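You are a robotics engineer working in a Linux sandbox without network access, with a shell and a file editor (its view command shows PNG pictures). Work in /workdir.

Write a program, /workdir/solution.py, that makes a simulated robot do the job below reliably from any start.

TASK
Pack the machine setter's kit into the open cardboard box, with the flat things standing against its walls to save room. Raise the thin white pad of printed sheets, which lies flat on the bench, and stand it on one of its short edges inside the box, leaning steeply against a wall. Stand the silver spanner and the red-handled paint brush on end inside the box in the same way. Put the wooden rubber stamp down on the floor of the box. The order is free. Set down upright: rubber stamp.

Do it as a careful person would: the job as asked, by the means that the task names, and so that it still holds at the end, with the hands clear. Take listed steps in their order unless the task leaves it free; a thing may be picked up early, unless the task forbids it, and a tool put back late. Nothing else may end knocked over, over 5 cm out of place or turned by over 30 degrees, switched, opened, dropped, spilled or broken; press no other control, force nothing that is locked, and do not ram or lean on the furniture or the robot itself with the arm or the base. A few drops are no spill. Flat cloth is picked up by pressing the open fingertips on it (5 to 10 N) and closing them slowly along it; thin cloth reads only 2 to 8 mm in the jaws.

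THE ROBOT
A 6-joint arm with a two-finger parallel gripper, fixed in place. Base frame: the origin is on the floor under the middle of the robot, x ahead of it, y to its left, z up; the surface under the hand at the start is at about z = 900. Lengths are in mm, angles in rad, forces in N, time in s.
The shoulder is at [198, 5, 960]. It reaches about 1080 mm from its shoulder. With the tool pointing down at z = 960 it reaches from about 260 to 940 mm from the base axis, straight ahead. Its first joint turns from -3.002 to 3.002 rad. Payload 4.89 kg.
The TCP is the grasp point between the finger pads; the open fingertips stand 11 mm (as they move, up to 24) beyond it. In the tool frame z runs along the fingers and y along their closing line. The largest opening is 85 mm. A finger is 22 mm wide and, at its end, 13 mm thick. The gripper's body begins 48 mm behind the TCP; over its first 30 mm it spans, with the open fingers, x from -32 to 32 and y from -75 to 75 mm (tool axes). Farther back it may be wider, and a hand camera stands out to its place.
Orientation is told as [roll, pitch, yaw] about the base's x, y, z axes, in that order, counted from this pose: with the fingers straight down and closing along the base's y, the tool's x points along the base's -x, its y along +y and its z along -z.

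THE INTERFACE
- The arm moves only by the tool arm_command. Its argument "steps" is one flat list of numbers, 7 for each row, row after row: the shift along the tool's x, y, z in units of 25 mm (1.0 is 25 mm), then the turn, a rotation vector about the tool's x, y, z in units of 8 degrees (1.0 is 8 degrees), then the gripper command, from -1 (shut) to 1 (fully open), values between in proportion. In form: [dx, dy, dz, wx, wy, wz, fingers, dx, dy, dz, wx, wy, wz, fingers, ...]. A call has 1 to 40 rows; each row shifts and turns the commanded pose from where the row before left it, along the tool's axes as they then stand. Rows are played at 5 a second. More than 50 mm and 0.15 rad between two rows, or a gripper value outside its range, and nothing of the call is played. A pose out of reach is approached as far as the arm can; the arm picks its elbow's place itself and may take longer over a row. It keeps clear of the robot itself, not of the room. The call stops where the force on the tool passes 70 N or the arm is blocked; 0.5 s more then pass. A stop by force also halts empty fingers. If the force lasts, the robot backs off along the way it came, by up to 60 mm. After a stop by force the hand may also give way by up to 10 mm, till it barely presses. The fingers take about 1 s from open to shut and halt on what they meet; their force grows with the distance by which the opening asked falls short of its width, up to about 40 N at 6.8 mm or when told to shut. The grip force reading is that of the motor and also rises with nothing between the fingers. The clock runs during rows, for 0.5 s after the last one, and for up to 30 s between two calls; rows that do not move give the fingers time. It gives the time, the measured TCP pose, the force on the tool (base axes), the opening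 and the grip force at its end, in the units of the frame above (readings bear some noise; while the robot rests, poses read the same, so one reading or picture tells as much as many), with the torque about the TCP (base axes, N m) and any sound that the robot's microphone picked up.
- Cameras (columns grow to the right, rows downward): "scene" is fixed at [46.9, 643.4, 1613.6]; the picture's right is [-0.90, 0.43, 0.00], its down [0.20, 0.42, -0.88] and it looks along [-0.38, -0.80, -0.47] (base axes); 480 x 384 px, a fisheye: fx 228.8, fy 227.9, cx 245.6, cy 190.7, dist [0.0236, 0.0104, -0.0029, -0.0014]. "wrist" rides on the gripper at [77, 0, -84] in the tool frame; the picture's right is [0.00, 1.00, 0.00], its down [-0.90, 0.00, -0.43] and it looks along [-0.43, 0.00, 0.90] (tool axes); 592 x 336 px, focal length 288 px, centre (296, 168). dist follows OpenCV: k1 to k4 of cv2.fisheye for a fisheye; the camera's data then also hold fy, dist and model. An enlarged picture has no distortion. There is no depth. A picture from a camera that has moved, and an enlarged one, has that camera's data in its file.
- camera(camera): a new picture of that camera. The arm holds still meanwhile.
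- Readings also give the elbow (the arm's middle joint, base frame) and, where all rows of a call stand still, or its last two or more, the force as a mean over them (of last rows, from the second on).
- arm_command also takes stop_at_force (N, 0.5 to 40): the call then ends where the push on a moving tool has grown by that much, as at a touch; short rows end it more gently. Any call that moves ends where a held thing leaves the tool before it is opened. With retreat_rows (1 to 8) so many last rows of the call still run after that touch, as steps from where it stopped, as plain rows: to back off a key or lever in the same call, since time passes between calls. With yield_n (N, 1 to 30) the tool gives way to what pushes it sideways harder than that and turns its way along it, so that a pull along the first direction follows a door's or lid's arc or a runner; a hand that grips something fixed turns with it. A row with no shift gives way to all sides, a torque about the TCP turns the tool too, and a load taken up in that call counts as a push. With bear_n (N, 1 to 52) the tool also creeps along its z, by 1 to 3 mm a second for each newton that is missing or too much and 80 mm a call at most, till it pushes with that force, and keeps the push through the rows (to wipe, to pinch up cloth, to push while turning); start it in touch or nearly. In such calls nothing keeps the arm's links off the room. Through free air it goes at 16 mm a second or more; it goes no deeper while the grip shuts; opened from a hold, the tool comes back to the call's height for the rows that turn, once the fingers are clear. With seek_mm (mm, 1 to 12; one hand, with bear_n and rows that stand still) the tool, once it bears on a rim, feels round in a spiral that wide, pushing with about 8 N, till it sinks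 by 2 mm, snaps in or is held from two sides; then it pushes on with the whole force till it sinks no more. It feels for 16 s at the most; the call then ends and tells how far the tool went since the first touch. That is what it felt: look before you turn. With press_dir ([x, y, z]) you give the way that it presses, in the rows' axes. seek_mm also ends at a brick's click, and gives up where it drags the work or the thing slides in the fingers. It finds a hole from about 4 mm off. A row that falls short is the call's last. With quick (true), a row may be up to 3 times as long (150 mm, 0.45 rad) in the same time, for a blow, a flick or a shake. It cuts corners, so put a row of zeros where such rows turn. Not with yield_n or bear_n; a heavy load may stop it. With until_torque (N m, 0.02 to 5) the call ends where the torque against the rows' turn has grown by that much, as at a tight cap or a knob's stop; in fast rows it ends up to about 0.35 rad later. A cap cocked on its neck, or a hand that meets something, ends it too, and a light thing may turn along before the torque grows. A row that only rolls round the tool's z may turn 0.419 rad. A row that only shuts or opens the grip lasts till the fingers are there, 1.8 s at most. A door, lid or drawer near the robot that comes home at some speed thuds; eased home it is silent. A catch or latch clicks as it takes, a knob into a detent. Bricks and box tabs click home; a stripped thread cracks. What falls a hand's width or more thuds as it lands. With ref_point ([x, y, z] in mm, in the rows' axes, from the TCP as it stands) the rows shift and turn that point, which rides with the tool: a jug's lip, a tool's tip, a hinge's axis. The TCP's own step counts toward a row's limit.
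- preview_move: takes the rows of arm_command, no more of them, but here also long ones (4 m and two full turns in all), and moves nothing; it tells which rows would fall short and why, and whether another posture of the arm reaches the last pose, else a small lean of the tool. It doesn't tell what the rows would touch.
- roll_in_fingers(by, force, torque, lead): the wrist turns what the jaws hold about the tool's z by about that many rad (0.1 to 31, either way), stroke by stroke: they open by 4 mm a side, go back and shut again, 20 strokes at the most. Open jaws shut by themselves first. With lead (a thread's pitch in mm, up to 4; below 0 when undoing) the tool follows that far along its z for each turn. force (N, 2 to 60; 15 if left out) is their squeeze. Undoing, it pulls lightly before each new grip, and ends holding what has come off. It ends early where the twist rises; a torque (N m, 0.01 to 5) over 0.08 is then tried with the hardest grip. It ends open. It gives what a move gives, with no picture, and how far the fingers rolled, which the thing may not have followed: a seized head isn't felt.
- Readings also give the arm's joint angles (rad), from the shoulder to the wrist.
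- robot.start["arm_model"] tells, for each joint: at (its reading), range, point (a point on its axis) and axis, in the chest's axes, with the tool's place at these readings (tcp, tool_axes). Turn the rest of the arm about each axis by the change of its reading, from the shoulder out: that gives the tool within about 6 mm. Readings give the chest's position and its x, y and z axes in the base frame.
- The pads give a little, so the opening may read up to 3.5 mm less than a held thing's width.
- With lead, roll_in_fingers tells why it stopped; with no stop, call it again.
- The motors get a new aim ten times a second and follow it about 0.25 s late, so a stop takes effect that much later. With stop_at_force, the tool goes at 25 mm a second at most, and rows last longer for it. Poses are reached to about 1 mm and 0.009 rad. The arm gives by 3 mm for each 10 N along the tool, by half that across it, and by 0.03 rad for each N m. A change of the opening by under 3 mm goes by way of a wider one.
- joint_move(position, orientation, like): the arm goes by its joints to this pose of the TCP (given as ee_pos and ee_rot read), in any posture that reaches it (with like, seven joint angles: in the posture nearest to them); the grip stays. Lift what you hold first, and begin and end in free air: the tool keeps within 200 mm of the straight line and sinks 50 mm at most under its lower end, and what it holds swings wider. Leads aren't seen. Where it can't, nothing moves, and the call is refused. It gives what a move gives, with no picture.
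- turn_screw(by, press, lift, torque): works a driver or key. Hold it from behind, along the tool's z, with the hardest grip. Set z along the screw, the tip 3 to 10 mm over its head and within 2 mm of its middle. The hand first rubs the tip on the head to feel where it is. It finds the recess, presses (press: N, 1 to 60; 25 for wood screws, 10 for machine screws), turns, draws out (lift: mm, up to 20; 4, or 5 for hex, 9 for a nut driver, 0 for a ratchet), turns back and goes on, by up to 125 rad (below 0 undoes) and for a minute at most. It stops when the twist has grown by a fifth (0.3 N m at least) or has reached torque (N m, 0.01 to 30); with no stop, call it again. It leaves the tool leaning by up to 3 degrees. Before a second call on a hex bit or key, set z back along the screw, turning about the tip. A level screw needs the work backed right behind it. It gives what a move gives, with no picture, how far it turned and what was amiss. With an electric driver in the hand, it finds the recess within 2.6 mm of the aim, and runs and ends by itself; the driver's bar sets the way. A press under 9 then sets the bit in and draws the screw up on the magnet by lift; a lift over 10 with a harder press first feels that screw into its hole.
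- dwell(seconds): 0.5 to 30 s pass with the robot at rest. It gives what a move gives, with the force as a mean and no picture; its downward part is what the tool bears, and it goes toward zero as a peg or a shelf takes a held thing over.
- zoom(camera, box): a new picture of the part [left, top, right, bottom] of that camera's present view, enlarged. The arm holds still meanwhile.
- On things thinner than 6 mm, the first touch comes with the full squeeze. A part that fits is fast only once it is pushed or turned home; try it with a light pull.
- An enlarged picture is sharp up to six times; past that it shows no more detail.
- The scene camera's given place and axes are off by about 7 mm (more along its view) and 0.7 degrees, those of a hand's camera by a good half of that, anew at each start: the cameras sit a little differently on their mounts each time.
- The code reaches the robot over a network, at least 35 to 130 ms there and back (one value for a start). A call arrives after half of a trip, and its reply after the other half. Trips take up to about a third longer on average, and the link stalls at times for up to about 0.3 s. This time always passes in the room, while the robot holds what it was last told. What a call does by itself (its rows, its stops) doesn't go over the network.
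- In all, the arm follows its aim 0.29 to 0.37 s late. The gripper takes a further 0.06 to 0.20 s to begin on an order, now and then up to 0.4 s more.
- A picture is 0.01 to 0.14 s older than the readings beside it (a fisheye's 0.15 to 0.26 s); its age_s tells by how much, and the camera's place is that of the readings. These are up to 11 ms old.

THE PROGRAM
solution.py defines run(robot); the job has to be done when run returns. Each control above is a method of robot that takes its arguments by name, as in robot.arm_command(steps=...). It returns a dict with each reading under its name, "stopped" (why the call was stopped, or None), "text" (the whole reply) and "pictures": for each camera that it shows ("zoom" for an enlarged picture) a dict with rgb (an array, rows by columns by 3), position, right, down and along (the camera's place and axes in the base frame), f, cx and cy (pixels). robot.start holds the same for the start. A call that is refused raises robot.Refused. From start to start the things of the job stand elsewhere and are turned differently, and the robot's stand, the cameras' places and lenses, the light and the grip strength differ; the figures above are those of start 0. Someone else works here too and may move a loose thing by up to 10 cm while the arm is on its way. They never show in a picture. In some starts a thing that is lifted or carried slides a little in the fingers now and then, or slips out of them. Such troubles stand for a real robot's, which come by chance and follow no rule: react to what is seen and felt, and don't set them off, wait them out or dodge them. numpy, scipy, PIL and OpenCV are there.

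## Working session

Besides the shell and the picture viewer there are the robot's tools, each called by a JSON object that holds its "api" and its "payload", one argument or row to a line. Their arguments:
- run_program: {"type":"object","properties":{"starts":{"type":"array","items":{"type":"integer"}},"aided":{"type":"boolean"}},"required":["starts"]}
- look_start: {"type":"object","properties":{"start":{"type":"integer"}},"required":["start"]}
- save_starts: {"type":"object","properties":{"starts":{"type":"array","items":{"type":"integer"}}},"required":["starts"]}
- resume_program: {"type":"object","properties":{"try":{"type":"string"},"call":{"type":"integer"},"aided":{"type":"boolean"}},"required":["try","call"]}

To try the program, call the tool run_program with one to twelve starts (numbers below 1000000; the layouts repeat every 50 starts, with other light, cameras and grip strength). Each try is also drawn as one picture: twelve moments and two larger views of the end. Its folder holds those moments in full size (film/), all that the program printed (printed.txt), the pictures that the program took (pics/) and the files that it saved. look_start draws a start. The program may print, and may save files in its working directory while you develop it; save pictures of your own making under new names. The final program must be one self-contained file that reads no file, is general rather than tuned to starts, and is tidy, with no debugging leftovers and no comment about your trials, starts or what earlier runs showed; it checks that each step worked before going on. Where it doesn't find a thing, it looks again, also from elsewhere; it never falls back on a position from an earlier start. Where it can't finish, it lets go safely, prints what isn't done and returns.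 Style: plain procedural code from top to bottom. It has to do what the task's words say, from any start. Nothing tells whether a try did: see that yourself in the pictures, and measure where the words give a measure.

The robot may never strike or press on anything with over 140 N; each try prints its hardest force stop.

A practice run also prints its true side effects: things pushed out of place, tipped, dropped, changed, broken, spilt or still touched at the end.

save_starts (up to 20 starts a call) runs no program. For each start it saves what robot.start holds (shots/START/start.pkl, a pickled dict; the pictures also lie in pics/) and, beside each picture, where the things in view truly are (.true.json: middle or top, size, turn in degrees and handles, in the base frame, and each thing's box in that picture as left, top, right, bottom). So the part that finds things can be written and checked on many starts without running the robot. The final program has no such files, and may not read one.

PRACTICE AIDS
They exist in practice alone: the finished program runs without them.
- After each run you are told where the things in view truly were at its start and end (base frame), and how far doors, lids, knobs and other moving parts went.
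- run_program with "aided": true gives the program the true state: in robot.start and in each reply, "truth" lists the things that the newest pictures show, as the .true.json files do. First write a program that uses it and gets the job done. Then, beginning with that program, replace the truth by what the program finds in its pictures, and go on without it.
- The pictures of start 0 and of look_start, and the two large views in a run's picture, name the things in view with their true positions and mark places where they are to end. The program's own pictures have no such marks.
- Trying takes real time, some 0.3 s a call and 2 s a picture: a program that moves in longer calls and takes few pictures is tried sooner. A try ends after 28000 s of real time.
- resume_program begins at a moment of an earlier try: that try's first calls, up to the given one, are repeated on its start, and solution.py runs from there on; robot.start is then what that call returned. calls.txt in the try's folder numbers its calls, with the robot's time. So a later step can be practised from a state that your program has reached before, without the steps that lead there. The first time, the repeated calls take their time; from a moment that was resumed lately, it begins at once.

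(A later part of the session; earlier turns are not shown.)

{"api": "run_program", "payload": {
  "starts": [101,108,109,112,113,114,115,116,117,118],
  "aided": true
}}

```text
start 101: the program ran to its end; ended at 393 s after 148 calls; force stops 0; side effects: none; picture: runs/022_start101/film.png
truly, at the start (base frame, mm): pad of moulding recipe sheets middle [509.0, 265.0, 903.0], turned -11.0 degrees; open cardboard box middle [617.0, -19.0, 1000.0], turned 160.0 degrees; spanner middle [449.0, 602.0, 904.0], turned -45.0 degrees; paint brush middle [593.0, 541.0, 908.0], turned -104.0 degrees; rubber stamp middle [543.0, -596.0, 939.0], turned -71.0 degrees; carton top [618.0, -22.0, 906.0], turned 160.0 degrees; cup lid middle [667.0, -255.0, 1004.0], turned -85.0 degrees
truly, at the end (base frame, mm): pad of moulding recipe sheets middle [513.0, 12.0, 978.0], turned -19.0 degrees; open cardboard box middle [614.0, -18.0, 1000.0], turned 161.0 degrees; spanner middle [590.0, -91.0, 991.0], turned 72.0 degrees; paint brush middle [710.0, -54.0, 1013.0], turned 162.0 degrees; rubber stamp middle [616.0, -19.0, 945.0], turned 165.0 degrees; plastic cup middle [692.0, 220.0, 953.0], turned -105.0 degrees; cup lid middle [667.0, -255.0, 1004.0], turned -85.0 degrees; blue find part key middle [862.0, 35.0, 952.0], slid to -0.0 (shut 0.0, open 3.0); yellow reset key middle [862.0, -15.0, 952.0], slid to -0.0 (shut 0.0, open 3.0); black forward key middle [862.0, 85.0, 952.0], slid to -0.0 (shut 0.0, open 3.0)
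truly, parts that move: tester ram slides from 0 (shut) to 58 (open) mm: 0 at the start, 0 to 0 on the way, 0 at the end; green test key slides from 0 (shut) to 3 (open) mm: -0 at the start, -0 to -0 on the way, -0 at the end; kitchen scale tare button slides from 0 (shut) to 2 (open) mm: -0 at the start, -0 to -0 on the way, -0 at the end; feed handwheel turns from 0 (shut) to 360 (open) degrees: -0 at the start, -0 to -0 on the way, -0 at the end; black forward key slides from 0 (shut) to 3 (open) mm: -0 at the start, -0 to -0 on the way, -0 at the end; white back key slides from 0 (shut) to 3 (open) mm: -0 at the start, -0 to -0 on the way, -0 at the end; red main switch turns from -90 (shut) to 0 (open) degrees: 0 at the start, 0 to 0 on the way, 0 at the end; black mode switch turns from 0 (shut) to 60 (open) degrees: 0 at the start, 0 to 0 on the way, 0 at the end
4 packed

start 108: the program ran to its end; ended at 1201 s after 656 calls; force stops 0; side effects: stamp tipped; picture: runs/022_start108/film.png
truly, at the start (base frame, mm): pad of moulding recipe sheets middle [460.0, 155.0, 903.0], turned 46.0 degrees; open cardboard box middle [535.0, -108.0, 1000.0], turned 18.0 degrees; paint brush middle [419.0, 385.0, 908.0], turned 12.0 degrees; rubber stamp middle [392.0, -562.0, 939.0], turned 112.0 degrees; carton top [532.0, -106.0, 906.0], turned 18.0 degrees; cup lid middle [623.0, -355.0, 1004.0], turned -85.0 degrees
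truly, at the end (base frame, mm): pad of moulding recipe sheets middle [416.0, 219.0, 903.0], turned 8.0 degrees; open cardboard box middle [535.0, -104.0, 1000.0], turned 19.0 degrees; paint brush middle [540.0, -29.0, 1012.0], turned -69.0 degrees
truly, parts that move: black forward key slides from 0 (shut) to 3 (open) mm: -0 at the start, -0 to -0 on the way, -0 at the end; white back key slides from 0 (shut) to 3 (open) mm: -0 at the start, -0 to -0 on the way, -0 at the end; blue find part key slides from 0 (shut) to 3 (open) mm: -0 at the start, -0 to -0 on the way, -0 at the end; kitchen scale tare button slides from 0 (shut) to 2 (open) mm: -0 at the start, -0 to -0 on the way, -0 at the end; tester ram slides from 0 (shut) to 58 (open) mm: 0 at the start, 0 to 0 on the way, 0 at the end; green test key slides from 0 (shut) to 3 (open) mm: -0 at the start, -0 to -0 on the way, -0 at the end; feed handwheel turns from 0 (shut) to 360 (open) degrees: -0 at the start, -0 to -0 on the way, -0 at the end; yellow reset key slides from 0 (shut) to 3 (open) mm: -0 at the start, -0 to -0 on the way, -0 at the end
  92.5 setback stamp the stamp slipped out of the fingers call41
 125.7 setback stamp the stamp slipped out of the fingers call55
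 172.1 setback stamp the stamp was not found call91
 226.1 setback stamp the stamp was not found call126
 447.3 setback spanner the spanner did not come to stand on the floor of the box call211
 486.5 setback spanner the spanner slipped out of the fingers call227
 608.6 setback spanner the spanner slipped out of the fingers call275
 676.2 setback spanner the spanner was not found call316
 736.0 setback pad the pad slipped out of the fingers call335
 788.2 setback pad the pad was not found call371
 837.3 setback pad the pad was not found call406
 886.3 setback pad the pad was not found call441
 935.6 setback stamp the stamp was not found call476
 991.2 setback spanner the spanner was not found call513
1040.9 setback pad the pad was not found call548
1089.1 setback stamp the stamp was not found call583
1145.2 setback spanner the spanner was not found call620
1195.6 setback pad the pad was not found call655
1 packed

start 109: the program ran to its end; ended at 641 s after 303 calls; force stops 0; side effects: stamp tipped; recipe pad is still touched; picture: runs/022_start109/film.png
truly, at the start (base frame, mm): pad of moulding recipe sheets middle [285.0, 594.0, 903.0], turned 84.0 degrees; open cardboard box middle [548.0, 421.0, 1000.0], turned 59.0 degrees; spanner middle [90.0, 912.0, 904.0], turned -136.0 degrees; paint brush middle [-19.0, 792.0, 908.0], turned -42.0 degrees; carton top [545.0, 421.0, 906.0], turned 59.0 degrees
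truly, at the end (base frame, mm): pad of moulding recipe sheets middle [254.0, 552.0, 1041.0], turned 45.0 degrees; open cardboard box middle [546.0, 417.0, 1000.0], turned 59.0 degrees; paint brush middle [595.0, 504.0, 1014.0], turned -122.0 degrees; plastic cup middle [463.0, 647.0, 953.0], turned -60.0 degrees; cracked cup middle [466.0, 764.0, 953.0], turned -40.0 degrees
truly, parts that move: tester ram slides from 0 (shut) to 58 (open) mm: 0 at the start, 0 to 0 on the way, 0 at the end; green test key slides from 0 (shut) to 3 (open) mm: -0 at the start, -0 to -0 on the way, -0 at the end; feed handwheel turns from 0 (shut) to 360 (open) degrees: -0 at the start, -0 to -0 on the way, -0 at the end; green belt on key slides from 0 (shut) to 3 (open) mm: -0 at the start, -0 to -0 on the way, -0 at the end; red belt off key slides from 0 (shut) to 3 (open) mm: -0 at the start, -0 to -0 on the way, -0 at the end; red emergency stop button slides from 0 (shut) to 6 (open) mm: 0 at the start, 0 to 0 on the way, 0 at the end; yellow reset key slides from 0 (shut) to 3 (open) mm: -0 at the start, -0 to -0 on the way, -0 at the end; blue find part key slides from 0 (shut) to 3 (open) mm: -0 at the start, -0 to -0 on the way, -0 at the end
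solution.py:182: RuntimeWarning: invalid value encountered in sqrt
  return np.sqrt(57.5 ** 2 - (gap / 2 - 5.5) ** 2) - 33.3
 144.2 setback stamp the stamp slipped out of the fingers call58
 186.6 setback stamp the stamp was not found call94
 232.4 setback stamp the stamp was not found call129
 276.3 setback stamp the stamp was not found call164
 521.1 setback spanner the spanner did not come to stand on the floor of the box call255
 638.0 setback pad the box has no room for the pad call302
 ~~~~~~~~~~~~~~~~~^^^^^^^^^^^^^^^^^^^^^^^^^^^^^^^^^^
  File "scipy/spatial/_ckdtree.pyx", line 794, in scipy.spatial._ckdtree.cKDTree.query
ValueError: 'x' must be finite, check for nan or inf values

2 packed

start 112: the program ran to its end; ended at 424 s after 163 calls; force stops 0; side effects: none; picture: runs/022_start112/film.png
truly, at the start (base frame, mm): pad of moulding recipe sheets middle [467.0, 181.0, 903.0], turned 132.0 degrees; open cardboard box middle [549.0, -129.0, 1000.0], turned -10.0 degrees; spanner middle [455.0, 765.0, 904.0], turned -63.0 degrees; paint brush middle [589.0, 398.0, 908.0], turned -160.0 degrees; rubber stamp middle [386.0, -607.0, 939.0], turned -54.0 degrees; carton top [547.0, -126.0, 906.0], turned -10.0 degrees
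truly, at the end (base frame, mm): pad of moulding recipe sheets middle [560.0, -48.0, 978.0], turned 80.0 degrees; open cardboard box middle [549.0, -126.0, 1000.0], turned -10.0 degrees; spanner middle [446.0, -102.0, 990.0], turned -6.0 degrees; paint brush middle [648.0, -143.0, 1014.0], turned 173.0 degrees; rubber stamp middle [550.0, -121.0, 945.0], turned -8.0 degrees; plastic cup middle [685.0, 76.0, 953.0], turned -105.0 degrees
truly, parts that move: black forward key slides from 0 (shut) to 3 (open) mm: -0 at the start, -0 to -0 on the way, -0 at the end; white back key slides from 0 (shut) to 3 (open) mm: -0 at the start, -0 to -0 on the way, -0 at the end; blue find part key slides from 0 (shut) to 3 (open) mm: -0 at the start, -0 to -0 on the way, -0 at the end; tester ram slides from 0 (shut) to 58 (open) mm: 0 at the start, 0 to 0 on the way, 0 at the end; kitchen scale tare button slides from 0 (shut) to 2 (open) mm: -0 at the start, -0 to -0 on the way, -0 at the end; green test key slides from 0 (shut) to 3 (open) mm: -0 at the start, -0 to -0 on the way, -0 at the end; feed handwheel turns from 0 (shut) to 360 (open) degrees: -0 at the start, -0 to -0 on the way, -0 at the end; red emergency stop button slides from 0 (shut) to 6 (open) mm: 0 at the start, 0 to 0 on the way, 0 at the end
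4 packed

start 113: the program ran to its end; ended at 390 s after 147 calls; force stops 0; side effects: none; picture: runs/022_start113/film.png
truly, at the start (base frame, mm): pad of moulding recipe sheets middle [505.0, 292.0, 903.0], turned -41.0 degrees; open cardboard box middle [603.0, -16.0, 1000.0], turned -12.0 degrees; spanner middle [468.0, 648.0, 904.0], turned -31.0 degrees; paint brush middle [524.0, 477.0, 908.0], turned 178.0 degrees; rubber stamp middle [479.0, -523.0, 939.0], turned 55.0 degrees
truly, at the end (base frame, mm): pad of moulding recipe sheets middle [495.0, 7.0, 978.0], turned -12.0 degrees; open cardboard box middle [601.0, -16.0, 1000.0], turned -12.0 degrees; spanner middle [585.0, -86.0, 991.0], turned 83.0 degrees; paint brush middle [696.0, -32.0, 1013.0], turned 169.0 degrees; rubber stamp middle [599.0, -12.0, 945.0], turned 163.0 degrees; plastic cup middle [735.0, 205.0, 953.0], turned -105.0 degrees; black forward key middle [862.0, 35.0, 952.0], slid to -0.0 (shut 0.0, open 3.0)
truly, parts that move: tester ram slides from 0 (shut) to 58 (open) mm: 0 at the start, 0 to 0 on the way, 0 at the end; kitchen scale tare button slides from 0 (shut) to 2 (open) mm: -0 at the start, -0 to -0 on the way, -0 at the end; green test key slides from 0 (shut) to 3 (open) mm: -0 at the start, -0 to -0 on the way, -0 at the end; black forward key slides from 0 (shut) to 3 (open) mm: -0 at the start, -0 to -0 on the way, -0 at the end; feed handwheel turns from 0 (shut) to 360 (open) degrees: -0 at the start, -0 to -0 on the way, -0 at the end; red main switch turns from -90 (shut) to 0 (open) degrees: 0 at the start, 0 to 0 on the way, 0 at the end; black mode switch turns from 0 (shut) to 60 (open) degrees: 0 at the start,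 0 to 0 on the way, 0 at the end; blue find part key slides from 0 (shut) to 3 (open) mm: -0 at the start, -0 to -0 on the way, -0 at the end
4 packed

start 114: the program ran to its end; ended at 336 s after 126 calls; force stops 0; side effects: none; picture: runs/022_start114/film.png
truly, at the start (base frame, mm): pad of moulding recipe sheets middle [614.0, -49.0, 903.0], turned 124.0 degrees; open cardboard box middle [325.0, -378.0, 1000.0], turned -139.0 degrees; spanner middle [874.0, 270.0, 904.0], turned 81.0 degrees; paint brush middle [759.0, 76.0, 908.0], turned -57.0 degrees; carton top [329.0, -378.0, 906.0], turned -139.0 degrees
truly, at the end (base frame, mm): pad of moulding recipe sheets middle [277.0, -320.0, 978.0], turned 131.0 degrees; open cardboard box middle [325.0, -377.0, 1000.0], turned -139.0 degrees; spanner middle [408.0, -309.0, 991.0], turned -130.0 degrees; paint brush middle [252.0, -450.0, 1014.0], turned 41.0 degrees; rubber stamp middle [328.0, -379.0, 945.0], turned 46.0 degrees; carton top [328.0, -377.0, 906.0], turned -139.0 degrees; cup lid middle [264.0, -624.0, 1004.0], turned -130.0 degrees; plastic cup middle [264.0, -624.0, 953.0], turned -130.0 degrees
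truly, parts that move: tester ram slides from 0 (shut) to 58 (open) mm: 0 at the start, 0 to 0 on the way, 0 at the end; kitchen scale tare button slides from 0 (shut) to 2 (open) mm: -0 at the start, -0 to -0 on the way, -0 at the end; green test key slides from 0 (shut) to 3 (open) mm: -0 at the start, -0 to -0 on the way, -0 at the end; blue air valve turns from 0 (shut) to 90 (open) degrees: 0 at the start, 0 to 0 on the way, 0 at the end; blue find part key slides from 0 (shut) to 3 (open) mm: -0 at the start, -0 to -0 on the way, -0 at the end; feed handwheel turns from 0 (shut) to 360 (open) degrees: -0 at the start, -0 to -0 on the way, -0 at the end; red belt off key slides from 0 (shut) to 3 (open) mm: -0 at the start, -0 to -0 on the way, -0 at the end; green belt on key slides from 0 (shut) to 3 (open) mm: -0 at the start, -0 to -0 on the way, -0 at the end
4 packed

start 115: the program ran to its end; ended at 527 s after 194 calls; force stops 0; side effects: none; picture: runs/022_start115/film.png
truly, at the start (base frame, mm): pad of moulding recipe sheets middle [667.0, -117.0, 903.0], turned -14.0 degrees; open cardboard box middle [451.0, -413.0, 1000.0], turned -44.0 degrees; spanner middle [946.0, 132.0, 904.0], turned -146.0 degrees; paint brush middle [653.0, 112.0, 908.0], turned -127.0 degrees; rubber stamp middle [-3.0, -627.0, 939.0], turned 19.0 degrees; carton top [452.0, -409.0, 906.0], turned -44.0 degrees
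truly, at the end (base frame, mm): pad of moulding recipe sheets middle [403.0, -477.0, 978.0], turned 46.0 degrees; open cardboard box middle [453.0, -421.0, 1000.0], turned -44.0 degrees; spanner middle [378.0, -346.0, 991.0], turned -44.0 degrees; paint brush middle [526.0, -479.0, 1011.0], turned 131.0 degrees; rubber stamp middle [454.0, -418.0, 945.0], turned -46.0 degrees; carton top [454.0, -418.0, 906.0], turned -44.0 degrees; cup lid middle [328.0, -688.0, 1004.0], turned -130.0 degrees; yellow reset key middle [564.0, -585.0, 952.0], slid to -0.0 (shut 0.0, open 3.0); blue find part key middle [599.0, -549.0, 952.0], slid to -0.0 (shut 0.0, open 3.0); green belt on key middle [504.0, -645.0, 952.0], slid to -0.0 (shut 0.0, open 3.0); black forward key middle [634.0, -514.0, 952.0], slid to -0.0 (shut 0.0, open 3.0); red belt off key middle [468.0, -680.0, 952.0], slid to -0.0 (shut 0.0, open 3.0)
truly, parts that move: kitchen scale tare button slides from 0 (shut) to 2 (open) mm: -0 at the start, -0 to -0 on the way, -0 at the end; green test key slides from 0 (shut) to 3 (open) mm: -0 at the start, -0 to -0 on the way, -0 at the end; blue air valve turns from 0 (shut) to 90 (open) degrees: 0 at the start, 0 to 0 on the way, 0 at the end; tester ram slides from 0 (shut) to 58 (open) mm: 0 at the start, 0 to 0 on the way, 0 at the end; feed handwheel turns from 0 (shut) to 360 (open) degrees: -0 at the start, -0 to -0 on the way, -0 at the end; red belt off key slides from 0 (shut) to 3 (open) mm: -0 at the start, -0 to -0 on the way, -0 at the end; green belt on key slides from 0 (shut) to 3 (open) mm: -0 at the start, -0 to -0 on the way, -0 at the end; yellow reset key slides from 0 (shut) to 3 (open) mm: -0 at the start, -0 to -0 on the way, -0 at the end
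 133.9 setback stamp the stamp did not come to stand on the floor of the box call51
4 packed

start 116: the program ran to its end; ended at 402 s after 147 calls; force stops 0; side effects: none; picture: runs/022_start116/film.png
truly, at the start (base frame, mm): pad of moulding recipe sheets middle [444.0, -175.0, 903.0], turned 133.0 degrees; open cardboard box middle [380.0, -456.0, 1000.0], turned 133.0 degrees; spanner middle [866.0, 138.0, 904.0], turned 97.0 degrees; paint brush middle [684.0, -66.0, 908.0], turned 167.0 degrees; rubber stamp middle [29.0, -708.0, 939.0], turned -124.0 degrees; carton top [379.0, -460.0, 906.0], turned 133.0 degrees
truly, at the end (base frame, mm): pad of moulding recipe sheets middle [297.0, -375.0, 978.0], turned 133.0 degrees; open cardboard box middle [374.0, -451.0, 1000.0], turned 133.0 degrees; spanner middle [428.0, -404.0, 991.0], turned -132.0 degrees; paint brush middle [446.0, -534.0, 1015.0], turned 133.0 degrees; rubber stamp middle [363.0, -440.0, 945.0], turned -47.0 degrees; carton top [373.0, -454.0, 906.0], turned 133.0 degrees; plastic cup middle [605.0, -365.0, 953.0], turned -150.0 degrees
truly, parts that move: tester ram slides from 0 (shut) to 58 (open) mm: 0 at the start, 0 to 0 on the way, 0 at the end; kitchen scale tare button slides from 0 (shut) to 2 (open) mm: -0 at the start, -0 to -0 on the way, -0 at the end; blue air valve turns from 0 (shut) to 90 (open) degrees: 0 at the start, 0 to 0 on the way, 0 at the end; green test key slides from 0 (shut) to 3 (open) mm: -0 at the start, -0 to -0 on the way, -0 at the end; feed handwheel turns from 0 (shut) to 360 (open) degrees: -0 at the start, -0 to -0 on the way, -0 at the end; red belt off key slides from 0 (shut) to 3 (open) mm: -0 at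 the start, -0 to -0 on the way, -0 at the end; green belt on key slides from 0 (shut) to 3 (open) mm: -0 at the start, -0 to -0 on the way, -0 at the end; top drawer slides from 0 (shut) to 360 (open) mm: 0 at the start, 0 to 0 on the way, 0 at the end
4 packed

start 117: the program ran to its end; ended at 449 s after 192 calls; force stops 0; side effects: none; picture: runs/022_start117/film.png
truly, at the start (base frame, mm): pad of moulding recipe sheets middle [521.0, -27.0, 903.0], turned 133.0 degrees; open cardboard box middle [253.0, -406.0, 1000.0], turned -44.0 degrees; spanner middle [879.0, 231.0, 904.0], turned 77.0 degrees; paint brush middle [773.0, -104.0, 908.0], turned -27.0 degrees; rubber stamp middle [122.0, -957.0, 939.0], turned 142.0 degrees; carton top [253.0, -403.0, 906.0], turned -44.0 degrees
truly, at the end (base frame, mm): pad of moulding recipe sheets middle [240.0, -343.0, 978.0], turned 137.0 degrees; open cardboard box middle [320.0, -417.0, 1000.0], turned -43.0 degrees; spanner middle [393.0, -488.0, 990.0], turned 134.0 degrees; paint brush middle [291.0, -484.0, 1014.0], turned 51.0 degrees; rubber stamp middle [304.0, -399.0, 945.0], turned 6.0 degrees; carton top [320.0, -414.0, 906.0], turned -43.0 degrees; plastic cup middle [516.0, -346.0, 953.0], turned -150.0 degrees
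truly, parts that move: tester ram slides from 0 (shut) to 58 (open) mm: 0 at the start, 0 to 0 on the way, 0 at the end; kitchen scale tare button slides from 0 (shut) to 2 (open) mm: -0 at the start, -0 to -0 on the way, -0 at the end; green test key slides from 0 (shut) to 3 (open) mm: -0 at the start, -0 to -0 on the way, -0 at the end; yellow reset key slides from 0 (shut) to 3 (open) mm: -0 at the start, -0 to -0 on the way, -0 at the end; green belt on key slides from 0 (shut) to 3 (open) mm: -0 at the start, -0 to -0 on the way, -0 at the end; blue find part key slides from 0 (shut) to 3 (open) mm: -0 at the start, -0 to -0 on the way, -0 at the end; red belt off key slides from 0 (shut) to 3 (open) mm: -0 at the start, -0 to -0 on the way, -0 at the end; black forward key slides from 0 (shut) to 3 (open) mm: -0 at the start, -0 to -0 on the way, -0 at the end
  70.6 setback stamp the arm was stopped: stopped in row 6: the arm was blocked (upper arm on something outside); the commanded pose is now the measured one call29
  75.8 setback stamp the arm was stopped: stopped in row 2: the arm was blocked; the commanded pose is now the measured one call34
 167.7 setback stamp the stamp could not be gripped call93
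4 packed

start 118: the program ran to its end; ended at 509 s after 251 calls; force stops 0; side effects: stamp tipped; recipe pad is still touched; picture: runs/022_start118/film.png
truly, at the start (base frame, mm): pad of moulding recipe sheets middle [469.0, 267.0, 903.0], turned 1.0 degrees; open cardboard box middle [578.0, -161.0, 1000.0], turned 176.0 degrees; spanner middle [543.0, 731.0, 904.0], turned -173.0 degrees; paint brush middle [509.0, 547.0, 908.0], turned 21.0 degrees; rubber stamp middle [445.0, -497.0, 939.0], turned -86.0 degrees
truly, at the end (base frame, mm): pad of moulding recipe sheets middle [526.0, -157.0, 1252.0], turned 177.0 degrees; open cardboard box middle [578.0, -161.0, 1000.0], turned 176.0 degrees; spanner middle [686.0, -172.0, 991.0], turned 176.0 degrees; paint brush middle [580.0, -91.0, 1014.0], turned -94.0 degrees; rubber stamp middle [504.0, -212.0, 922.0], turned -70.0 degrees; carton top [580.0, -164.0, 906.0], turned 176.0 degrees
truly, parts that move: tester ram slides from 0 (shut) to 58 (open) mm: 0 at the start, 0 to 0 on the way, 0 at the end; kitchen scale tare button slides from 0 (shut) to 2 (open) mm: -0 at the start, -0 to -0 on the way, -0 at the end; green test key slides from 0 (shut) to 3 (open) mm: -0 at the start, -0 to -0 on the way, -0 at the end; feed handwheel turns from 0 (shut) to 360 (open) degrees: -0 at the start, -0 to -0 on the way, -0 at the end; red belt off key slides from 0 (shut) to 3 (open) mm: -0 at the start, -0 to -0 on the way, -0 at the end; green belt on key slides from 0 (shut) to 3 (open) mm: -0 at the start, -0 to -0 on the way, -0 at the end; blue air valve turns from 0 (shut) to 90 (open) degrees: 0 at the start, 0 to 0 on the way, 0 at the end; top drawer slides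 from 0 (shut) to 360 (open) mm: 0 at the start, 0 to 0 on the way, 0 at the end
solution.py:182: RuntimeWarning: invalid value encountered in sqrt
  return np.sqrt(57.5 ** 2 - (gap / 2 - 5.5) ** 2) - 33.3
  97.9 setback stamp the stamp slipped out of the fingers call44
 138.4 setback stamp the stamp was not found call79
 184.1 setback stamp the stamp was not found call114
 230.3 setback stamp the stamp was not found call149
 507.7 setback pad the pad did not come to stand on the floor of the box call250
 ~~~~~~~~~~~~~~~~~^^^^^^^^^^^^^^^^^^^^^^^^^^^^^^^^^^
  File "scipy/spatial/_ckdtree.pyx", line 794, in scipy.spatial._ckdtree.cKDTree.query
ValueError: 'x' must be finite, check for nan or inf values

2 packed
```

```bash
cd /workdir/src; python st.py 022
```

```text
022_start101 392.4 st:ta br:sh br:ta sp:sh sp:ta pa:sl pa:pi  pad: 106 906 1050 spanner: 75 905 1076 brush: 75 905 1122 stamp: 0 906 984
     186.3 call75 SLIP brush [41.8  1.8 72.2] -> [21.5  1.5 84.7] w 30.9 tilt 24 since 3.3 z 995.9
     196.5 call76 SLIP brush [21.5  1.5 84.7] -> [15.6  1.6 86.9] w 30.9 tilt 104 since 13.5 z 1319.8
     200.3 grip 0.52 [29.5 -1.2 -1.8 -0.8] 83.75 pic23 w=30.9 inhand [16.5  1.8 87. ] model [46.1  0.5 64.1] tilt 104 model 76
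     236.2 spot spanner 0.74 [510.5 589.6 904.5 y-40.2] err [ 9.8 -0.1] -0.2 tilt 1 pic26
     258.2 call103 SLIP spanner [19.3 -0.8 59. ] -> [ 9.6 -0.9 65.4] w 12.6 tilt 20 since 3.3 z 995.0
     271.5 grip 0.51 [20.3  0.3 -2.1 -0. ] 50.72 pic30 w=12.6 inhand [ 9.2 -0.5 65.2] model [25.1 -2.3 56.5] tilt 97 model 76
022_start108 1201.2 st:ta st:ta br:ta sp:sh sp:sh sp:ta sp:ta sp:sh sp:ta sp:sl pa:sl pa:pi sp:sl sp:sl  pad: 180 900 906 brush: 73 904 1120 stamp: 89 905 938 spanner: 179 904 915
     92.5 call41 STOP the held thing left the tool rows 5 p [392.8, -562.9, 1027.5] w 0.0 held stamp since 3.6
     92.5 call41 SLIP stamp [ 1.   0.  18.9] -> [ 1.9  0.7 88.5] w 0.0 tilt 0 since 3.6 z 1027.5
     92.5 setback stamp the stamp slipped out of the fingers call41
     94.3 call42 SLIP stamp [ 1.9  0.7 88.5] -> [  2.2   1.3 148.7] w 0.0 tilt 0 since 5.4 z 1087.7
     122.3 spot box 0.87 [483.9 -120.6 1100.0 y18.4] err [-50.2   1. ] 0.4 tilt None pic20
     125.7 call55 STOP the held thing left the tool rows 17 p [520.3, -114.1, 1155.5] w 0.1 held stamp since 12.7
     125.7 call55 SLIP stamp [ 0.3 -0.1 21. ] -> [-79.4  64.6 222.5] w 0.1 tilt 89 since 12.7 z 1155.5
     125.7 setback stamp the stamp slipped out of the fingers call55
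     127.5 call56 SLIP stamp [-79.4  64.6 222.5] -> [-80.7  81.9 279.7] w 0.1 tilt 89 since 14.5 z 1215.2
     132.1 spot stamp 0.00 None
     172.1 spot stamp 0.40 [771.5 -101.0 924.0 y-99.6] err [136.3 276.3] -48.6 tilt 89 pic37
     172.1 setback stamp the stamp was not found call91
     187.2 spot stamp 0.00 None
     226.1 spot stamp 0.52 [789.4 869.7 939.0 y88.0] err [-606.9  901.1] -41.0 tilt 89 pic54
     226.1 setback stamp the stamp was not found call126
     267.9 call138 SLIP brush [49.3 -0.8 67.8] -> [44.8  0.6 71.6] w 31.0 tilt 80 since 11.8 z 1320.4
     270.1 grip 0.67 [ 7.8 -1.1  4.3 -0.7] 24.11 pic57 w=31.0 inhand [44.8  0.3 72.4] model [46.9 -0.2 64.9] tilt 80 model 76
     316.3 shut 0.00 12.60
     320.9 spot spanner 0.24 [360.3 664.9 904.5 y-125.9] err [119.   52.3] 56.1 tilt 1 pic61
     385.4 grip 0.42 [ -3.2   0.5 -12.7   0.2] 18.55 pic66 w=12.8 inhand [20.  -0.3 54. ] model [22.9  0.5 55.7] tilt 77 model 76
     397.2 call193 SLIP spanner [19.3 -0.7 53.4] -> [20.6 -1.3 55.8] w 12.8 tilt 80 since 25.6 z 1068.3
     399.2 floor True 11.72
     408.3 grip 0.47 [ 4.5  0.6 13.4  0. ] 21.47 pic68 w=12.8 inhand [22.1 -0.8 57.5] model [15.4 -0.4 45.2] tilt 80 model 76
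     421.2 floor True 28.79
     443.1 floor True 28.59
     447.3 setback spanner the spanner did not come to stand on the floor of the box call211
     486.5 call227 STOP the held thing left the tool rows 5 p [528.9, 702.0, 996.1] w 0.0 held spanner since 3.6
     486.5 call227 SLIP spanner [21.5 -0.8 53.6] -> [-32.5   0.9 100.1] w 0.0 tilt 1 since 3.6 z 996.1
     486.5 setback spanner the spanner slipped out of the fingers call227
     550.7 call254 SLIP spanner [20.4 -0.8 54.4] -> [18.4 -1.3 59.1] w 12.9 tilt 83 since 12.8 z 1276.6
     553.1 grip 0.52 [ 3.   1.4 -8.  -2.4] 13.86 pic76 w=12.9 inhand [18.3 -1.  58.9] model [23.4  0.7 55.4] tilt 83 model 76
     567.6 floor True 11.30
     592.0 floor True 11.20
     599.5 call270 SLIP spanner [20.5 -1.  60.7] -> [20.1 -1.3 63.6] w 12.3 tilt 81 since 61.6 z 1268.0
     608.6 call275 STOP the held thing left the tool rows 40 p [608.6, -75.2, 1204.1] w 0.0 held spanner since 70.7
     608.6 call275 SLIP spanner [19.4 -1.2 63.8] -> [172.5 -10.9 242.7] w 0.0 tilt 179 since 70.7 z 1204.1
     608.6 setback spanner the spanner slipped out of the fingers call275
     610.5 call276 SLIP spanner [172.5 -10.9 242.7] -> [199.2 -12.3 297.6] w 0.0 tilt 179 since 72.6 z 1265.1
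     615.8 spot spanner 0.57 [489.6 108.8 904.5 y-133.9] err [-31.3 215. ] -145.9 tilt 179 pic81
     626.4 spot spanner 0.40 [488.8 107.4 904.5 y-134.8] err [-32.5 213.9] -146.8 tilt 179 pic82
     629.6 spot spanner 0.30 [333.3 45.5 904.5 y-83.5] err [-197.4  185.6] -95.5 tilt 179 pic83
     676.2 spot spanner 0.40 [733.2 591.0 904.5 y-177.8] err [307.2 636. ] 170.2 tilt 179 pic99
     676.2 setback spanner the spanner was not found call316
     736.0 call335 STOP the held thing left the tool rows 38 p [463.0, 158.1, 1151.8] w 0.1 held pad since 10.6
     736.0 call335 SLIP pad [ 0.3 -0.4 75.2] -> [ 98.9 134.4 200. ] w 0.1 tilt 180 since 10.6 z 1151.8
     736.0 setback pad the pad slipped out of the fingers call335
     737.8 call336 SLIP pad [ 98.9 134.4 200. ] -> [123.7 147.2 253.4] w 0.1 tilt 180 since 12.4 z 1212.0
     742.9 spot pad 0.33 [415.5 218.8 903.0 y-172.1] err [-0.5 -0.1] 179.9 tilt 180 pic103
     788.2 spot pad 0.39 [415.8 217.3 903.0 y-171.8] err [-0.4 -1.7] -179.8 tilt 180 pic119
     788.2 setback pad the pad was not found call371
     799.6 spot pad 0.37 [417.0 217.7 903.0 y-172.0] err [ 0.8 -1.4] -180.0 tilt 180 pic120
     837.3 spot pad 0.37 [415.8 217.2 903.0 y-171.8] err [-0.4 -1.8] -179.8 tilt 180 pic136
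     837.3 setback pad the pad was not found call406
     848.9 spot pad 0.34 [416.7 218.0 903.0 y8.2] err [ 0.6 -1.1] 0.2 tilt 180 pic137
     886.3 spot pad 0.42 [415.5 217.3 903.0 y-172.0] err [-0.7 -1.7] -180.0 tilt 180 pic153
     886.3 setback pad the pad was not found call441
     896.9 spot stamp 0.00 None
     935.6 spot stamp 0.54 [798.4 862.5 939.0 y15.5] err [-593.8  899.5] 66.5 tilt 89 pic170
     935.6 setback stamp the stamp was not found call476
     950.0 spot spanner 0.20 [404.7 109.6 904.5 y-5.6] err [-114.2  233.4] -17.6 tilt 179 pic171
     953.3 spot spanner 0.34 [333.6 173.6 904.5 y82.8] err [-170.5  310.9] 70.8 tilt 179 pic172
     991.2 spot spanner 0.42 [730.6 591.0 904.5 y-177.9] err [304.6 636.6] 170.1 tilt 179 pic188
     991.2 setback spanner the spanner was not found call513
     1003.3 spot pad 0.33 [416.8 218.0 903.0 y8.2] err [ 0.6 -1.1] 0.2 tilt 180 pic189
     1040.9 spot pad 0.35 [415.7 217.2 903.0 y-171.4] err [-0.6 -1.7] -179.4 tilt 180 pic205
     1040.9 setback pad the pad was not found call548
     1050.8 spot stamp 0.00 None
     1089.1 spot stamp 0.41 [773.1 39.0 924.0 y-93.4] err [ 30.3 361.6] -42.4 tilt 89 pic222
     1089.1 setback stamp the stamp was not found call583
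     1104.1 spot spanner 0.20 [404.8 109.8 904.5 y-5.5] err [-114.2  233.6] -17.5 tilt 179 pic223
     1107.3 spot spanner 0.34 [333.6 174.3 904.5 y83.0] err [-170.3  311.5] 71.0 tilt 179 pic224
     1145.2 spot spanner 0.36 [735.6 591.0 904.5 y-177.8] err [309.5 635.6] 170.2 tilt 179 pic240
     1145.2 setback spanner the spanner was not found call620
     1157.5 spot pad 0.34 [416.8 218.0 903.0 y8.2] err [ 0.7 -1.1] 0.2 tilt 180 pic241
     1195.6 spot pad 0.38 [415.8 216.9 903.0 y-171.8] err [-0.5 -2.1] -179.8 tilt 180 pic257
     1195.6 setback pad the pad was not found call655
022_start109 640.5 st:sh st:ta br:sh br:ta sp:sh sp:ta sp:ta pa:sl pa:pi  pad: 0 900 906 spanner: 76 905 1076 brush: 77 905 1123 stamp: 108 887 970
     134.0 spot box 0.87 [519.8 377.7 1100.0 y59.7] err [-50.1  -0.7] 0.7 tilt None pic19
     144.2 call58 STOP the held thing left the tool rows 13 p [525.7, 413.4, 1179.0] w 0.2 held stamp since 20.5
     144.2 call58 SLIP stamp [ 0.3  0.4 20.1] -> [ 49.6 -23.6 252.8] w 0.2 tilt 108 since 20.5 z 1179.0
     144.2 setback stamp the stamp slipped out of the fingers call58
     146.0 call59 SLIP stamp [ 49.6 -23.6 252.8] -> [ 53.  -16.4 312.3] w 0.2 tilt 108 since 22.3 z 1238.9
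     150.2 spot stamp 0.00 None
     186.6 spot stamp 0.53 [601.8 635.9 924.0 y-41.6] err [-86.  177.3] 16.4 tilt 108 pic37
     186.6 setback stamp the stamp was not found call94
     196.4 spot stamp 0.00 None
     232.4 spot stamp 0.38 [558.0 680.9 924.0 y131.8] err [-147.4  164. ] 9.8 tilt 108 pic54
     232.4 setback stamp the stamp was not found call129
     240.4 spot stamp 0.00 None
     276.3 spot stamp 0.40 [555.5 679.5 924.0 y-58.6] err [-147.5  161.1] -0.6 tilt 108 pic71
     276.3 setback stamp the stamp was not found call164
     347.1 spot box 0.32 [548.3 420.1 1100.0 y61.1] err [ 0.9 -3.3] 2.1 tilt None pic75
     450.9 call232 SLIP spanner [22.6 -0.2 55.3] -> [20.9 -0.5 58.5] w 12.7 tilt 81 since 10.3 z 1278.3
     450.9 grip 0.44 [11.5 -0.5  0.3 -0.6] 28.63 pic81 w=12.7 inhand [20.9 -0.5 58.5] model [23.6  1.2 55.8] tilt 81 model 76
     450.9 spot box 0.43 [546.1 422.4 1100.0 y59.8] err [ 1.7 -0.2] 0.8 tilt None pic81
     467.5 grip 0.46 [-7.1  0.   0.1 -0.3] 17.77 pic82 w=12.7 inhand [20.7 -0.5 58.6] model [17.   0.9 61.1] tilt 69 model 76
     474.7 grip 0.34 [ 6.8 -0.2 -0.2 -0.6] 16.91 pic83 w=12.7 inhand [20.5 -0.4 58.2] model [21.5  0.3 58.1] tilt 76 model 76
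     474.7 spot box 0.46 [542.8 418.3 1100.0 y59.4] err [-3.4  0.5] 0.4 tilt None pic83
     491.4 grip 0.45 [-6.4  0.1 -0.1 -0.4] 16.00 pic84 w=12.7 inhand [20.3 -0.8 59.1] model [17.2  0.7 60.9] tilt 70 model 76
     498.6 grip 0.35 [ 6.7 -0.1 -0.3 -0.5] 16.72 pic85 w=12.7 inhand [20.  -0.4 58.3] model [21.2  0.3 58.1] tilt 76 model 76
     498.6 spot box 0.46 [542.9 418.3 1100.0 y59.4] err [-3.4  0.4] 0.4 tilt None pic85
     515.4 grip 0.46 [-5.8 -0.1  0.1 -0.4] 14.62 pic86 w=12.7 inhand [20.4 -0.4 59. ] model [16.9  0.5 60.7] tilt 69 model 76
     521.1 setback spanner the spanner did not come to stand on the floor of the box call255
     529.1 call257 SLIP spanner [19.8 -0.6 58.6] -> [18.1 -0.5 62.7] w 12.7 tilt 4 since 88.5 z 990.7
     638.0 setback pad the box has no room for the pad call302
     640.5 CRASH Traceback (most recent call last):
022_start112 423.3 st:ta br:sh br:ta sp:sh sp:ta pa:sl pa:pi  pad: 107 906 1049 spanner: 74 905 1075 brush: 77 905 1123 stamp: 0 906 984
     97.5 spot box 0.85 [496.9 -119.9 1100.0 y171.4] err [-50.4  -2.7] 1.4 tilt None pic18
     197.5 spot box 0.48 [545.8 -125.4 1100.0 y-9.9] err [-1.3  0.4] 0.1 tilt None pic24
     386.1 spot box 0.95 [593.8 -133.1 1100.0 y171.3] err [47.4  1.1] 1.3 tilt None pic36
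022_start113 389.8 st:ta br:ta sp:ta pa:sl pa:sl pa:pi  pad: 107 906 1049 spanner: 76 905 1076 brush: 74 904 1121 stamp: 0 906 984
     96.9 spot box 0.84 [654.1 -24.5 1100.0 y169.2] err [53.3 -0.4] 1.2 tilt None pic18
     165.9 spot box 0.37 [603.0 -12.4 1100.0 y-12.5] err [0.8 0.8] -0.5 tilt None pic23
     272.8 inbox spanner 0.36 [587.7 -89.9 990.1 y79.5] err [-2.8 -1. ] -3.5 tilt 76 pic31
     358.1 spot box 0.73 [606.2 2.5 1100.0 y-10.6] err [ 0.9 16. ] 1.4 tilt None pic38
022_start114 336.4 st:ta br:ta br:ta sp:ta pa:sl pa:pi  pad: 107 906 1049 spanner: 76 905 1077 brush: 78 905 1124 stamp: 0 906 984
     212.4 spot box 0.41 [329.7 -379.9 1100.0 y41.9] err [0.7 1.9] 0.9 tilt None pic25
     298.7 spot box 0.83 [361.9 -349.7 1100.0 y-138.4] err [-43.4   0.2] 0.6 tilt None pic31
022_start115 527.1 st:ta st:ta br:sh br:ta sp:sh sp:ta pa:sl pa:pi  pad: 106 906 1050 spanner: 75 905 1076 brush: 72 904 1119 stamp: 0 906 984
     93.4 call37 SLIP stamp [-10.5  -0.6  18.2] -> [-24.7  -0.5  39. ] w 29.6 tilt 0 since 20.5 z 991.1
     94.4 floor True 25.30
     112.0 floor True 25.40
     129.7 floor True 25.20
     133.9 setback stamp the stamp did not come to stand on the floor of the box call51
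     168.4 spot box 0.87 [457.6 -416.4 1100.0 y-43.3] err [ 9.1 -1.4] 0.7 tilt None pic18
     266.2 call101 SLIP brush [42.8  1.2 55.3] -> [37.1  0.8 56. ] w 28.2 tilt 81 since 12.0 z 1317.6
     269.0 call103 SLIP brush [37.1  0.8 56. ] -> [34.3 -0.1 53.8] w 26.8 tilt 82 since 14.8 z 1318.1
     269.0 grip 0.52 [  1.7  -0.1 -12.3   1. ] 15.55 pic24 w=26.8 inhand [33.6 -0.1 53. ] model [50.2  0.7 56.9] tilt 82 model 76
     269.0 spot box 0.34 [448.6 -408.3 1100.0 y-44.4] err [-2.9 -1.9] -0.4 tilt None pic24
     284.1 call107 SLIP brush [34.1  0.  53.3] -> [28.1 -0.6 52.4] w 25.5 tilt 85 since 29.9 z 1319.0
     297.9 call111 SLIP brush [27.5  0.1 52.9] -> [32.2 -0.2 66.1] w 27.5 tilt 85 since 43.7 z 1087.5
     297.9 floor True 8.32
     297.9 grip 0.48 [10.1  1.2  0.6  0.3] 26.65 pic26 w=27.5 inhand [32.2 -0.2 66.1] model [39.3 -0.9 51. ] tilt 85 model 76
     305.7 call114 SLIP brush [32.1 -0.5 65.9] -> [29.5  1.5 64.3] w 26.8 tilt 75 since 51.5 z 1306.4
     308.0 grip 0.62 [ 4.   0.6 -0.2  0. ] 10.76 pic28 w=26.8 inhand [29.3  0.6 64.8] model [33.9 -1.4 58.1] tilt 75 model 76
     406.3 call152 SLIP spanner [22.6 -1.2 55.2] -> [20.8 -1.  57.1] w 12.9 tilt 73 since 13.7 z 1326.8
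     411.0 grip 0.54 [ 3.5  0.3 -1.3  0.5] 9.10 pic33 w=12.9 inhand [20.8 -0.4 57.7] model [23.5  0.1 55.4] tilt 80 model 76
     411.0 spot box 0.45 [457.9 -412.2 1100.0 y-42.7] err [-0.6  1.9] 1.3 tilt None pic33
     490.6 spot box 0.96 [422.3 -381.5 1100.0 y-42.5] err [-47.5  -0.7] 1.5 tilt None pic39
     495.9 call184 SLIP pad [ 0.4  0.3 79.6] -> [ 1.1  0.1 84.9] w 6.0 tilt 90 since 16.8 z 1326.2
     514.3 floor True 14.00
022_start116 401.4 st:ta br:ta sp:ta pa:sl pa:pi pa:sl pa:pi  pad: 105 906 1051 spanner: 75 905 1076 brush: 80 905 1125 stamp: 0 906 984
     140.5 call55 SLIP brush [46.4 -2.4 54.6] -> [33.4 -0.3 50.8] w 26.2 tilt 79 since 11.0 z 1317.2
     143.0 grip 0.59 [ -0.1   0.  -16.2  -0.3] 16.81 pic19 w=26.2 inhand [34.4  0.1 51. ] model [49.9 -0.1 57.4] tilt 79 model 76
     143.0 spot box 0.39 [379.2 -454.0 1100.0 y-47.7] err [ 4.3 -4.2] -0.7 tilt None pic19
     155.3 call61 SLIP brush [34.4 -0.1 51.2] -> [28.2  0.1 48.7] w 25.1 tilt 81 since 25.8 z 1317.3
     218.2 call81 SLIP spanner [20.3 -0.6 53.5] -> [23.3 -1.3 57.1] w 12.8 tilt 77 since 14.0 z 1276.2
     293.1 shut 0.00 6
     368.8 spot box 0.83 [386.2 -451.8 1100.0 y-46.8] err [  1.1 -10.9] 0.2 tilt None pic35
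     385.9 call140 SLIP pad [-0.6 -0.3 76.7] -> [-0.2  0.5 80.1] w 5.9 tilt 70 since 36.0 z 1073.1
022_start117 448.5 st:ta st:ta st:ta st:ta st:ta st:ta st:ta st:ta st:ta st:ta st:ta br:ta sp:ta pa:sl pa:pi  pad: 106 906 1050 spanner: 75 905 1076 brush: 76 905 1122 stamp: 0 906 984
     70.6 call29 STOP the arm was blocked (upper arm on something outside); the commanded pose is now the measured [] rows 6 p [118.0, -948.0, 1049.8] w 62.5 held None since 7
     70.6 setback stamp the arm was stopped: the arm was blocked (upper arm on something outside); the commanded pose is now the measured one call29
     71.8 call30 STOP the arm was blocked (upper arm on something outside); the commanded pose is now the measured [] rows 4 p [118.3, -947.1, 1076.3] w 62.5 held None since 7
     72.9 call31 STOP the arm was blocked (upper arm on something outside); the commanded pose is now the measured [] rows 2 p [118.0, -946.2, 1093.7] w 62.5 held None since 7
     75.8 call34 STOP the arm was blocked rows 3 p [117.1, -951.4, 1051.2] w 62.5 held None since 75.8
     75.8 setback stamp the arm was stopped: the arm was blocked; the commanded pose is now the measured one call34
     77.0 call35 STOP the arm was blocked (upper arm on something outside); the commanded pose is now the measured [] rows 4 p [117.0, -950.8, 1082.8] w 62.5 held None since 7
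     78.1 call36 STOP the arm was blocked (upper arm on something outside); the commanded pose is now the measured [] rows 2 p [117.1, -949.7, 1099.5] w 62.5 held None since 7
     85.1 call40 STOP the arm was blocked (upper arm on something outside); the commanded pose is now the measure [] rows 14 p [119.2, -957.1, 990.6] w 62.5 held None since 85
     95.6 call47 STOP the arm was blocked (upper arm on something outside); the commanded pose is now the measure [] rows 14 p [121.5, -956.9, 992.6] w 62.5 held None since 95
     106.2 call54 STOP the arm was blocked (upper arm on something outside); the commanded pose is now the measure [] rows 14 p [119.7, -957.6, 989.9] w 62.5 held None since 1
     118.2 call62 STOP the arm was blocked (upper arm on something outside); the commanded pose is now the measured [] rows 11 p [120.3, -955.8, 982.2] w 47.1 held None since 
     118.2 shut 47.10 34.00
     130.5 call69 STOP the arm was blocked (upper arm on something outside); the commanded pose is now the measure [] rows 14 p [121.2, -958.0, 983.5] w 62.4 held None since 1
     141.5 call76 STOP the arm was blocked (upper arm on something outside); the commanded pose is now the measure [] rows 14 p [120.0, -957.3, 998.7] w 62.4 held None since 1
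     152.7 call83 STOP the arm was blocked (upper arm on something outside); the commanded pose is now the measure [] rows 14 p [119.4, -957.5, 988.7] w 62.4 held None since 1
     164.6 call90 STOP the arm was blocked (upper arm on something outside); the commanded pose is now the measure [] rows 14 p [120.0, -956.7, 983.1] w 62.4 held None since 1
     167.7 setback stamp the stamp could not be gripped call93
     202.9 spot box 0.73 [322.5 -416.2 1100.0 y-42.5] err [11.4 16.3] 1.5 tilt None pic31
     334.7 spot box 0.48 [320.6 -413.7 1100.0 y-43.2] err [-2.6  0.8] -0.2 tilt None pic42
022_start118 509.4 st:ta br:ta sp:sh sp:ta pa:sl pa:pi  pad: 70 1122 1263 spanner: 76 906 1077 brush: 77 905 1123 stamp: 89 905 938
     92.2 spot box 0.90 [535.8 -160.7 1100.0 y176.6] err [44.3 -0.2] 0.6 tilt None pic18
     97.9 call44 STOP the held thing left the tool rows 18 p [578.2, -215.4, 1327.5] w 0.1 held stamp since 14.9
     97.9 call44 SLIP stamp [ 2.4 -0.6 20.1] -> [-113.1  -70.5  389.8] w 0.1 tilt 89 since 14.9 z 1327.5
     97.9 setback stamp the stamp slipped out of the fingers call44
     99.2 call45 SLIP stamp [-113.1  -70.5  389.8] -> [-121.2  -70.9  418.1] w 0.1 tilt 89 since 16.2 z 1357.0
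     101.4 spot stamp 0.00 None
     138.4 spot stamp 0.41 [825.4 -206.4 924.0 y93.9] err [ 85.6 307.8] -12.1 tilt 89 pic35
     138.4 setback stamp the stamp was not found call79
     147.9 spot stamp 0.00 None
     184.1 spot stamp 0.41 [824.6 -204.2 924.0 y92.5] err [ 83.2 307.6] -13.5 tilt 89 pic52
     184.1 setback stamp the stamp was not found call114
     194.6 spot stamp 0.00 None
     230.3 spot stamp 0.40 [825.0 -206.4 924.0 y93.9] err [ 85.5 307.3] -12.1 tilt 89 pic69
     230.3 setback stamp the stamp was not found call149
     271.7 call161 SLIP brush [49.8  0.9 68.7] -> [41.7  0.7 78.4] w 30.8 tilt 86 since 12.4 z 1326.3
     275.1 grip 0.72 [ 6.5  0.2 -1.2  0.6] 19.22 pic72 w=30.8 inhand [41.6  0.  78. ] model [49.   0.3 67.1] tilt 85 model 76
     452.3 call233 SLIP pad [ 1.3  0.4 75.6] -> [-1.7 -0.3 80.2] w 6.0 tilt 70 since 14.2 z 1271.4
     452.3 spot box 0.73 [583.2 -154.7 1100.0 y-3.1] err [-2.5 -9.5] 0.9 tilt None pic84
     468.5 floor True 35.00
     477.3 call243 SLIP pad [-2.4  0.1 80.4] -> [-2.3  0.1 83.4] w 6.0 tilt 70 since 39.2 z 1271.2
     485.9 call244 SLIP pad [-2.3  0.1 83.4] -> [-5.   0.4 84.7] w 6.0 tilt 69 since 47.8 z 1082.3
     485.9 floor True 36.70
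     503.9 floor True 35.50
     507.7 setback pad the pad did not come to stand on the floor of the box call250
     509.4 CRASH Traceback (most recent call last):
```

```bash
cd /workdir; sed -n '6,75p' runs/022_start117/log.txt | grep -v "spot stamp" | sed 's/the commanded pose is now.*\[\]//; s/stopped in row//' | cut -c1-150; sed -n '28,30p' runs/022_start117/calls.txt | cut -c1-200
```

```text
  56.6 MOVED box [ 253. -406. 1000.] -44.00 -> [ 303. -423. 1000.] -44.00 tilt 0 pic11
  56.6 spot box 0.86 [300.9 -420.1 1100.0 y-43.8] err [-1.5 -1.6] 0.2 tilt None pic11
  58.5 spot box 0.95 [301.8 -420.5 1100.0 y-43.8] err [-0.5 -1.1] 0.2 tilt None pic12
  58.5 move stamp take call27
  70.6 call29 STOP  6: the arm was blocked (upper arm on something outside);  rows 6 p [118.0, -948.0, 1049.8] w 62.5 held None since 70.6
  70.6 setback stamp the arm was stopped:  6: the arm was blocked (upper arm on something outside); the commanded pose is now the measured one call29
  71.8 call30 STOP  4: the arm was blocked (upper arm on something outside);  rows 4 p [118.3, -947.1, 1076.3] w 62.5 held None since 71.8
  72.9 call31 STOP  2: the arm was blocked (upper arm on something outside);  rows 2 p [118.0, -946.2, 1093.7] w 62.5 held None since 72.9
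  72.9 move stamp take call31
  75.8 call34 STOP  2: the arm was blocked;  rows 3 p [117.1, -951.4, 1051.2] w 62.5 held None since 75.8
  75.8 setback stamp the arm was stopped:  2: the arm was blocked; the commanded pose is now the measured one call34
  77.0 call35 STOP  4: the arm was blocked (upper arm on something outside);  rows 4 p [117.0, -950.8, 1082.8] w 62.5 held None since 77.0
  78.1 call36 STOP  2: the arm was blocked (upper arm on something outside);  rows 2 p [117.1, -949.7, 1099.5] w 62.5 held None since 78.1
  78.1 move stamp take call36
  80.1 MOVED box [ 301. -424. 1000.] -44.00 -> [ 312. -419.  998.] -43.00 tilt 0 pic14
  85.1 call40 STOP  13: the arm was blocked (upper arm on something outside);  rows 14 p [119.2, -957.1, 990.6] w 62.5 held None since 85.1
  88.2 MOVED box [ 312. -419.  998.] -43.00 -> [ 314. -419. 1000.] -43.00 tilt 0 pic15
  88.2 move stamp take call43
  95.6 call47 STOP  14: the arm was blocked (upper arm on something outside);  rows 14 p [121.5, -956.9, 992.6] w 62.5 held None since 95.6
  98.7 move stamp take call50
 106.2 call54 STOP  14: the arm was blocked (upper arm on something outside);  rows 14 p [119.7, -957.6, 989.9] w 62.5 held None since 106.2
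 109.3 move stamp take call57
 118.2 call62 STOP  2: the arm was blocked (upper arm on something outside);  rows 11 p [120.3, -955.8, 982.2] w 47.1 held None since 118.2
 118.2 shut 47.10 34.00
 121.8 move stamp take call65
 130.5 call69 STOP  14: the arm was blocked (upper arm on something outside);  rows 14 p [121.2, -958.0, 983.5] w 62.4 held None since 130.5
 133.6 move stamp take call72
 141.5 call76 STOP  13: the arm was blocked (upper arm on something outside);  rows 14 p [120.0, -957.3, 998.7] w 62.4 held None since 141.5
 144.6 move stamp take call79
 152.7 call83 STOP  14: the arm was blocked (upper arm on something outside);  rows 14 p [119.4, -957.5, 988.7] w 62.4 held None since 152.7
 155.9 move stamp take call86
 164.6 call90 STOP  14: the arm was blocked (upper arm on something outside);  rows 14 p [120.0, -956.7, 983.1] w 62.4 held None since 164.6
 167.7 setback stamp the stamp could not be gripped call93
 169.6 move stamp take call94
 181.7 shut 30.70 34.00
 181.7 held stamp
 202.9 over pic31 w=31.0 inhand [-13.7   0.2  23.7] model [-14.4   0.   24.5] tilt 0 model 0 call104
 202.9 spot box 0.73 [322.5 -416.2 1100.0 y-42.5] err [11.4 16.3] 1.5 tilt None pic31
 207.4 spot box 0.87 [321.3 -415.9 1100.0 y136.9] err [-0.6 -0.4] -0.1 tilt None pic32
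 212.8 over pic33 w=30.4 inhand [-13.6  -0.   24.3] model [-14.4   0.   24.5] tilt 0 model 0 call108
 212.8 spot box 0.79 [321.3 -416.6 1100.0 y-43.4] err [-0.1 -0.9] -0.4 tilt None pic33
 227.7 floor True -0.50
 237.8 MOVED stamp [ 307. -402. 1169.] 5.00 -> [ 306. -401.  945.] 5.00 tilt 0 pic34
 237.8 spot box 0.92 [320.6 -415.8 1100.0 y-43.1] err [-1.2 -0.8] -0.1 tilt None pic34
 237.8 inbox stamp 0.61 [304.6 -401.8 945.0 y4.7] err [-1.5 -0.7] -0.3 tilt 0 pic34
 237.8 move brush take call116
 244.1 spot brush 0.88 [770.3 -104.2 908.5 y-29.1] err [-2.3 -1.4] -2.1 tilt 0 pic35
 250.8 touch 0.24
 255.1 shut 31.00 28.68
 255.1 held brush
 274.0 over pic37 w=31.0 inhand [47.3 -2.1 66.9] model [46.1  0.  64.5] tilt 76 model 76 call130
 274.0 grip 0.69 [ 0.5  0.9  1.1 -0. ] 3.65 pic37 w=31.0 inhand [47.3 -2.1 66.9] model [46.1  0.  64.5] tilt 76 model 76
28 68.8 s arm_command
29 70.6 s arm_command
30 71.8 s arm_command
```

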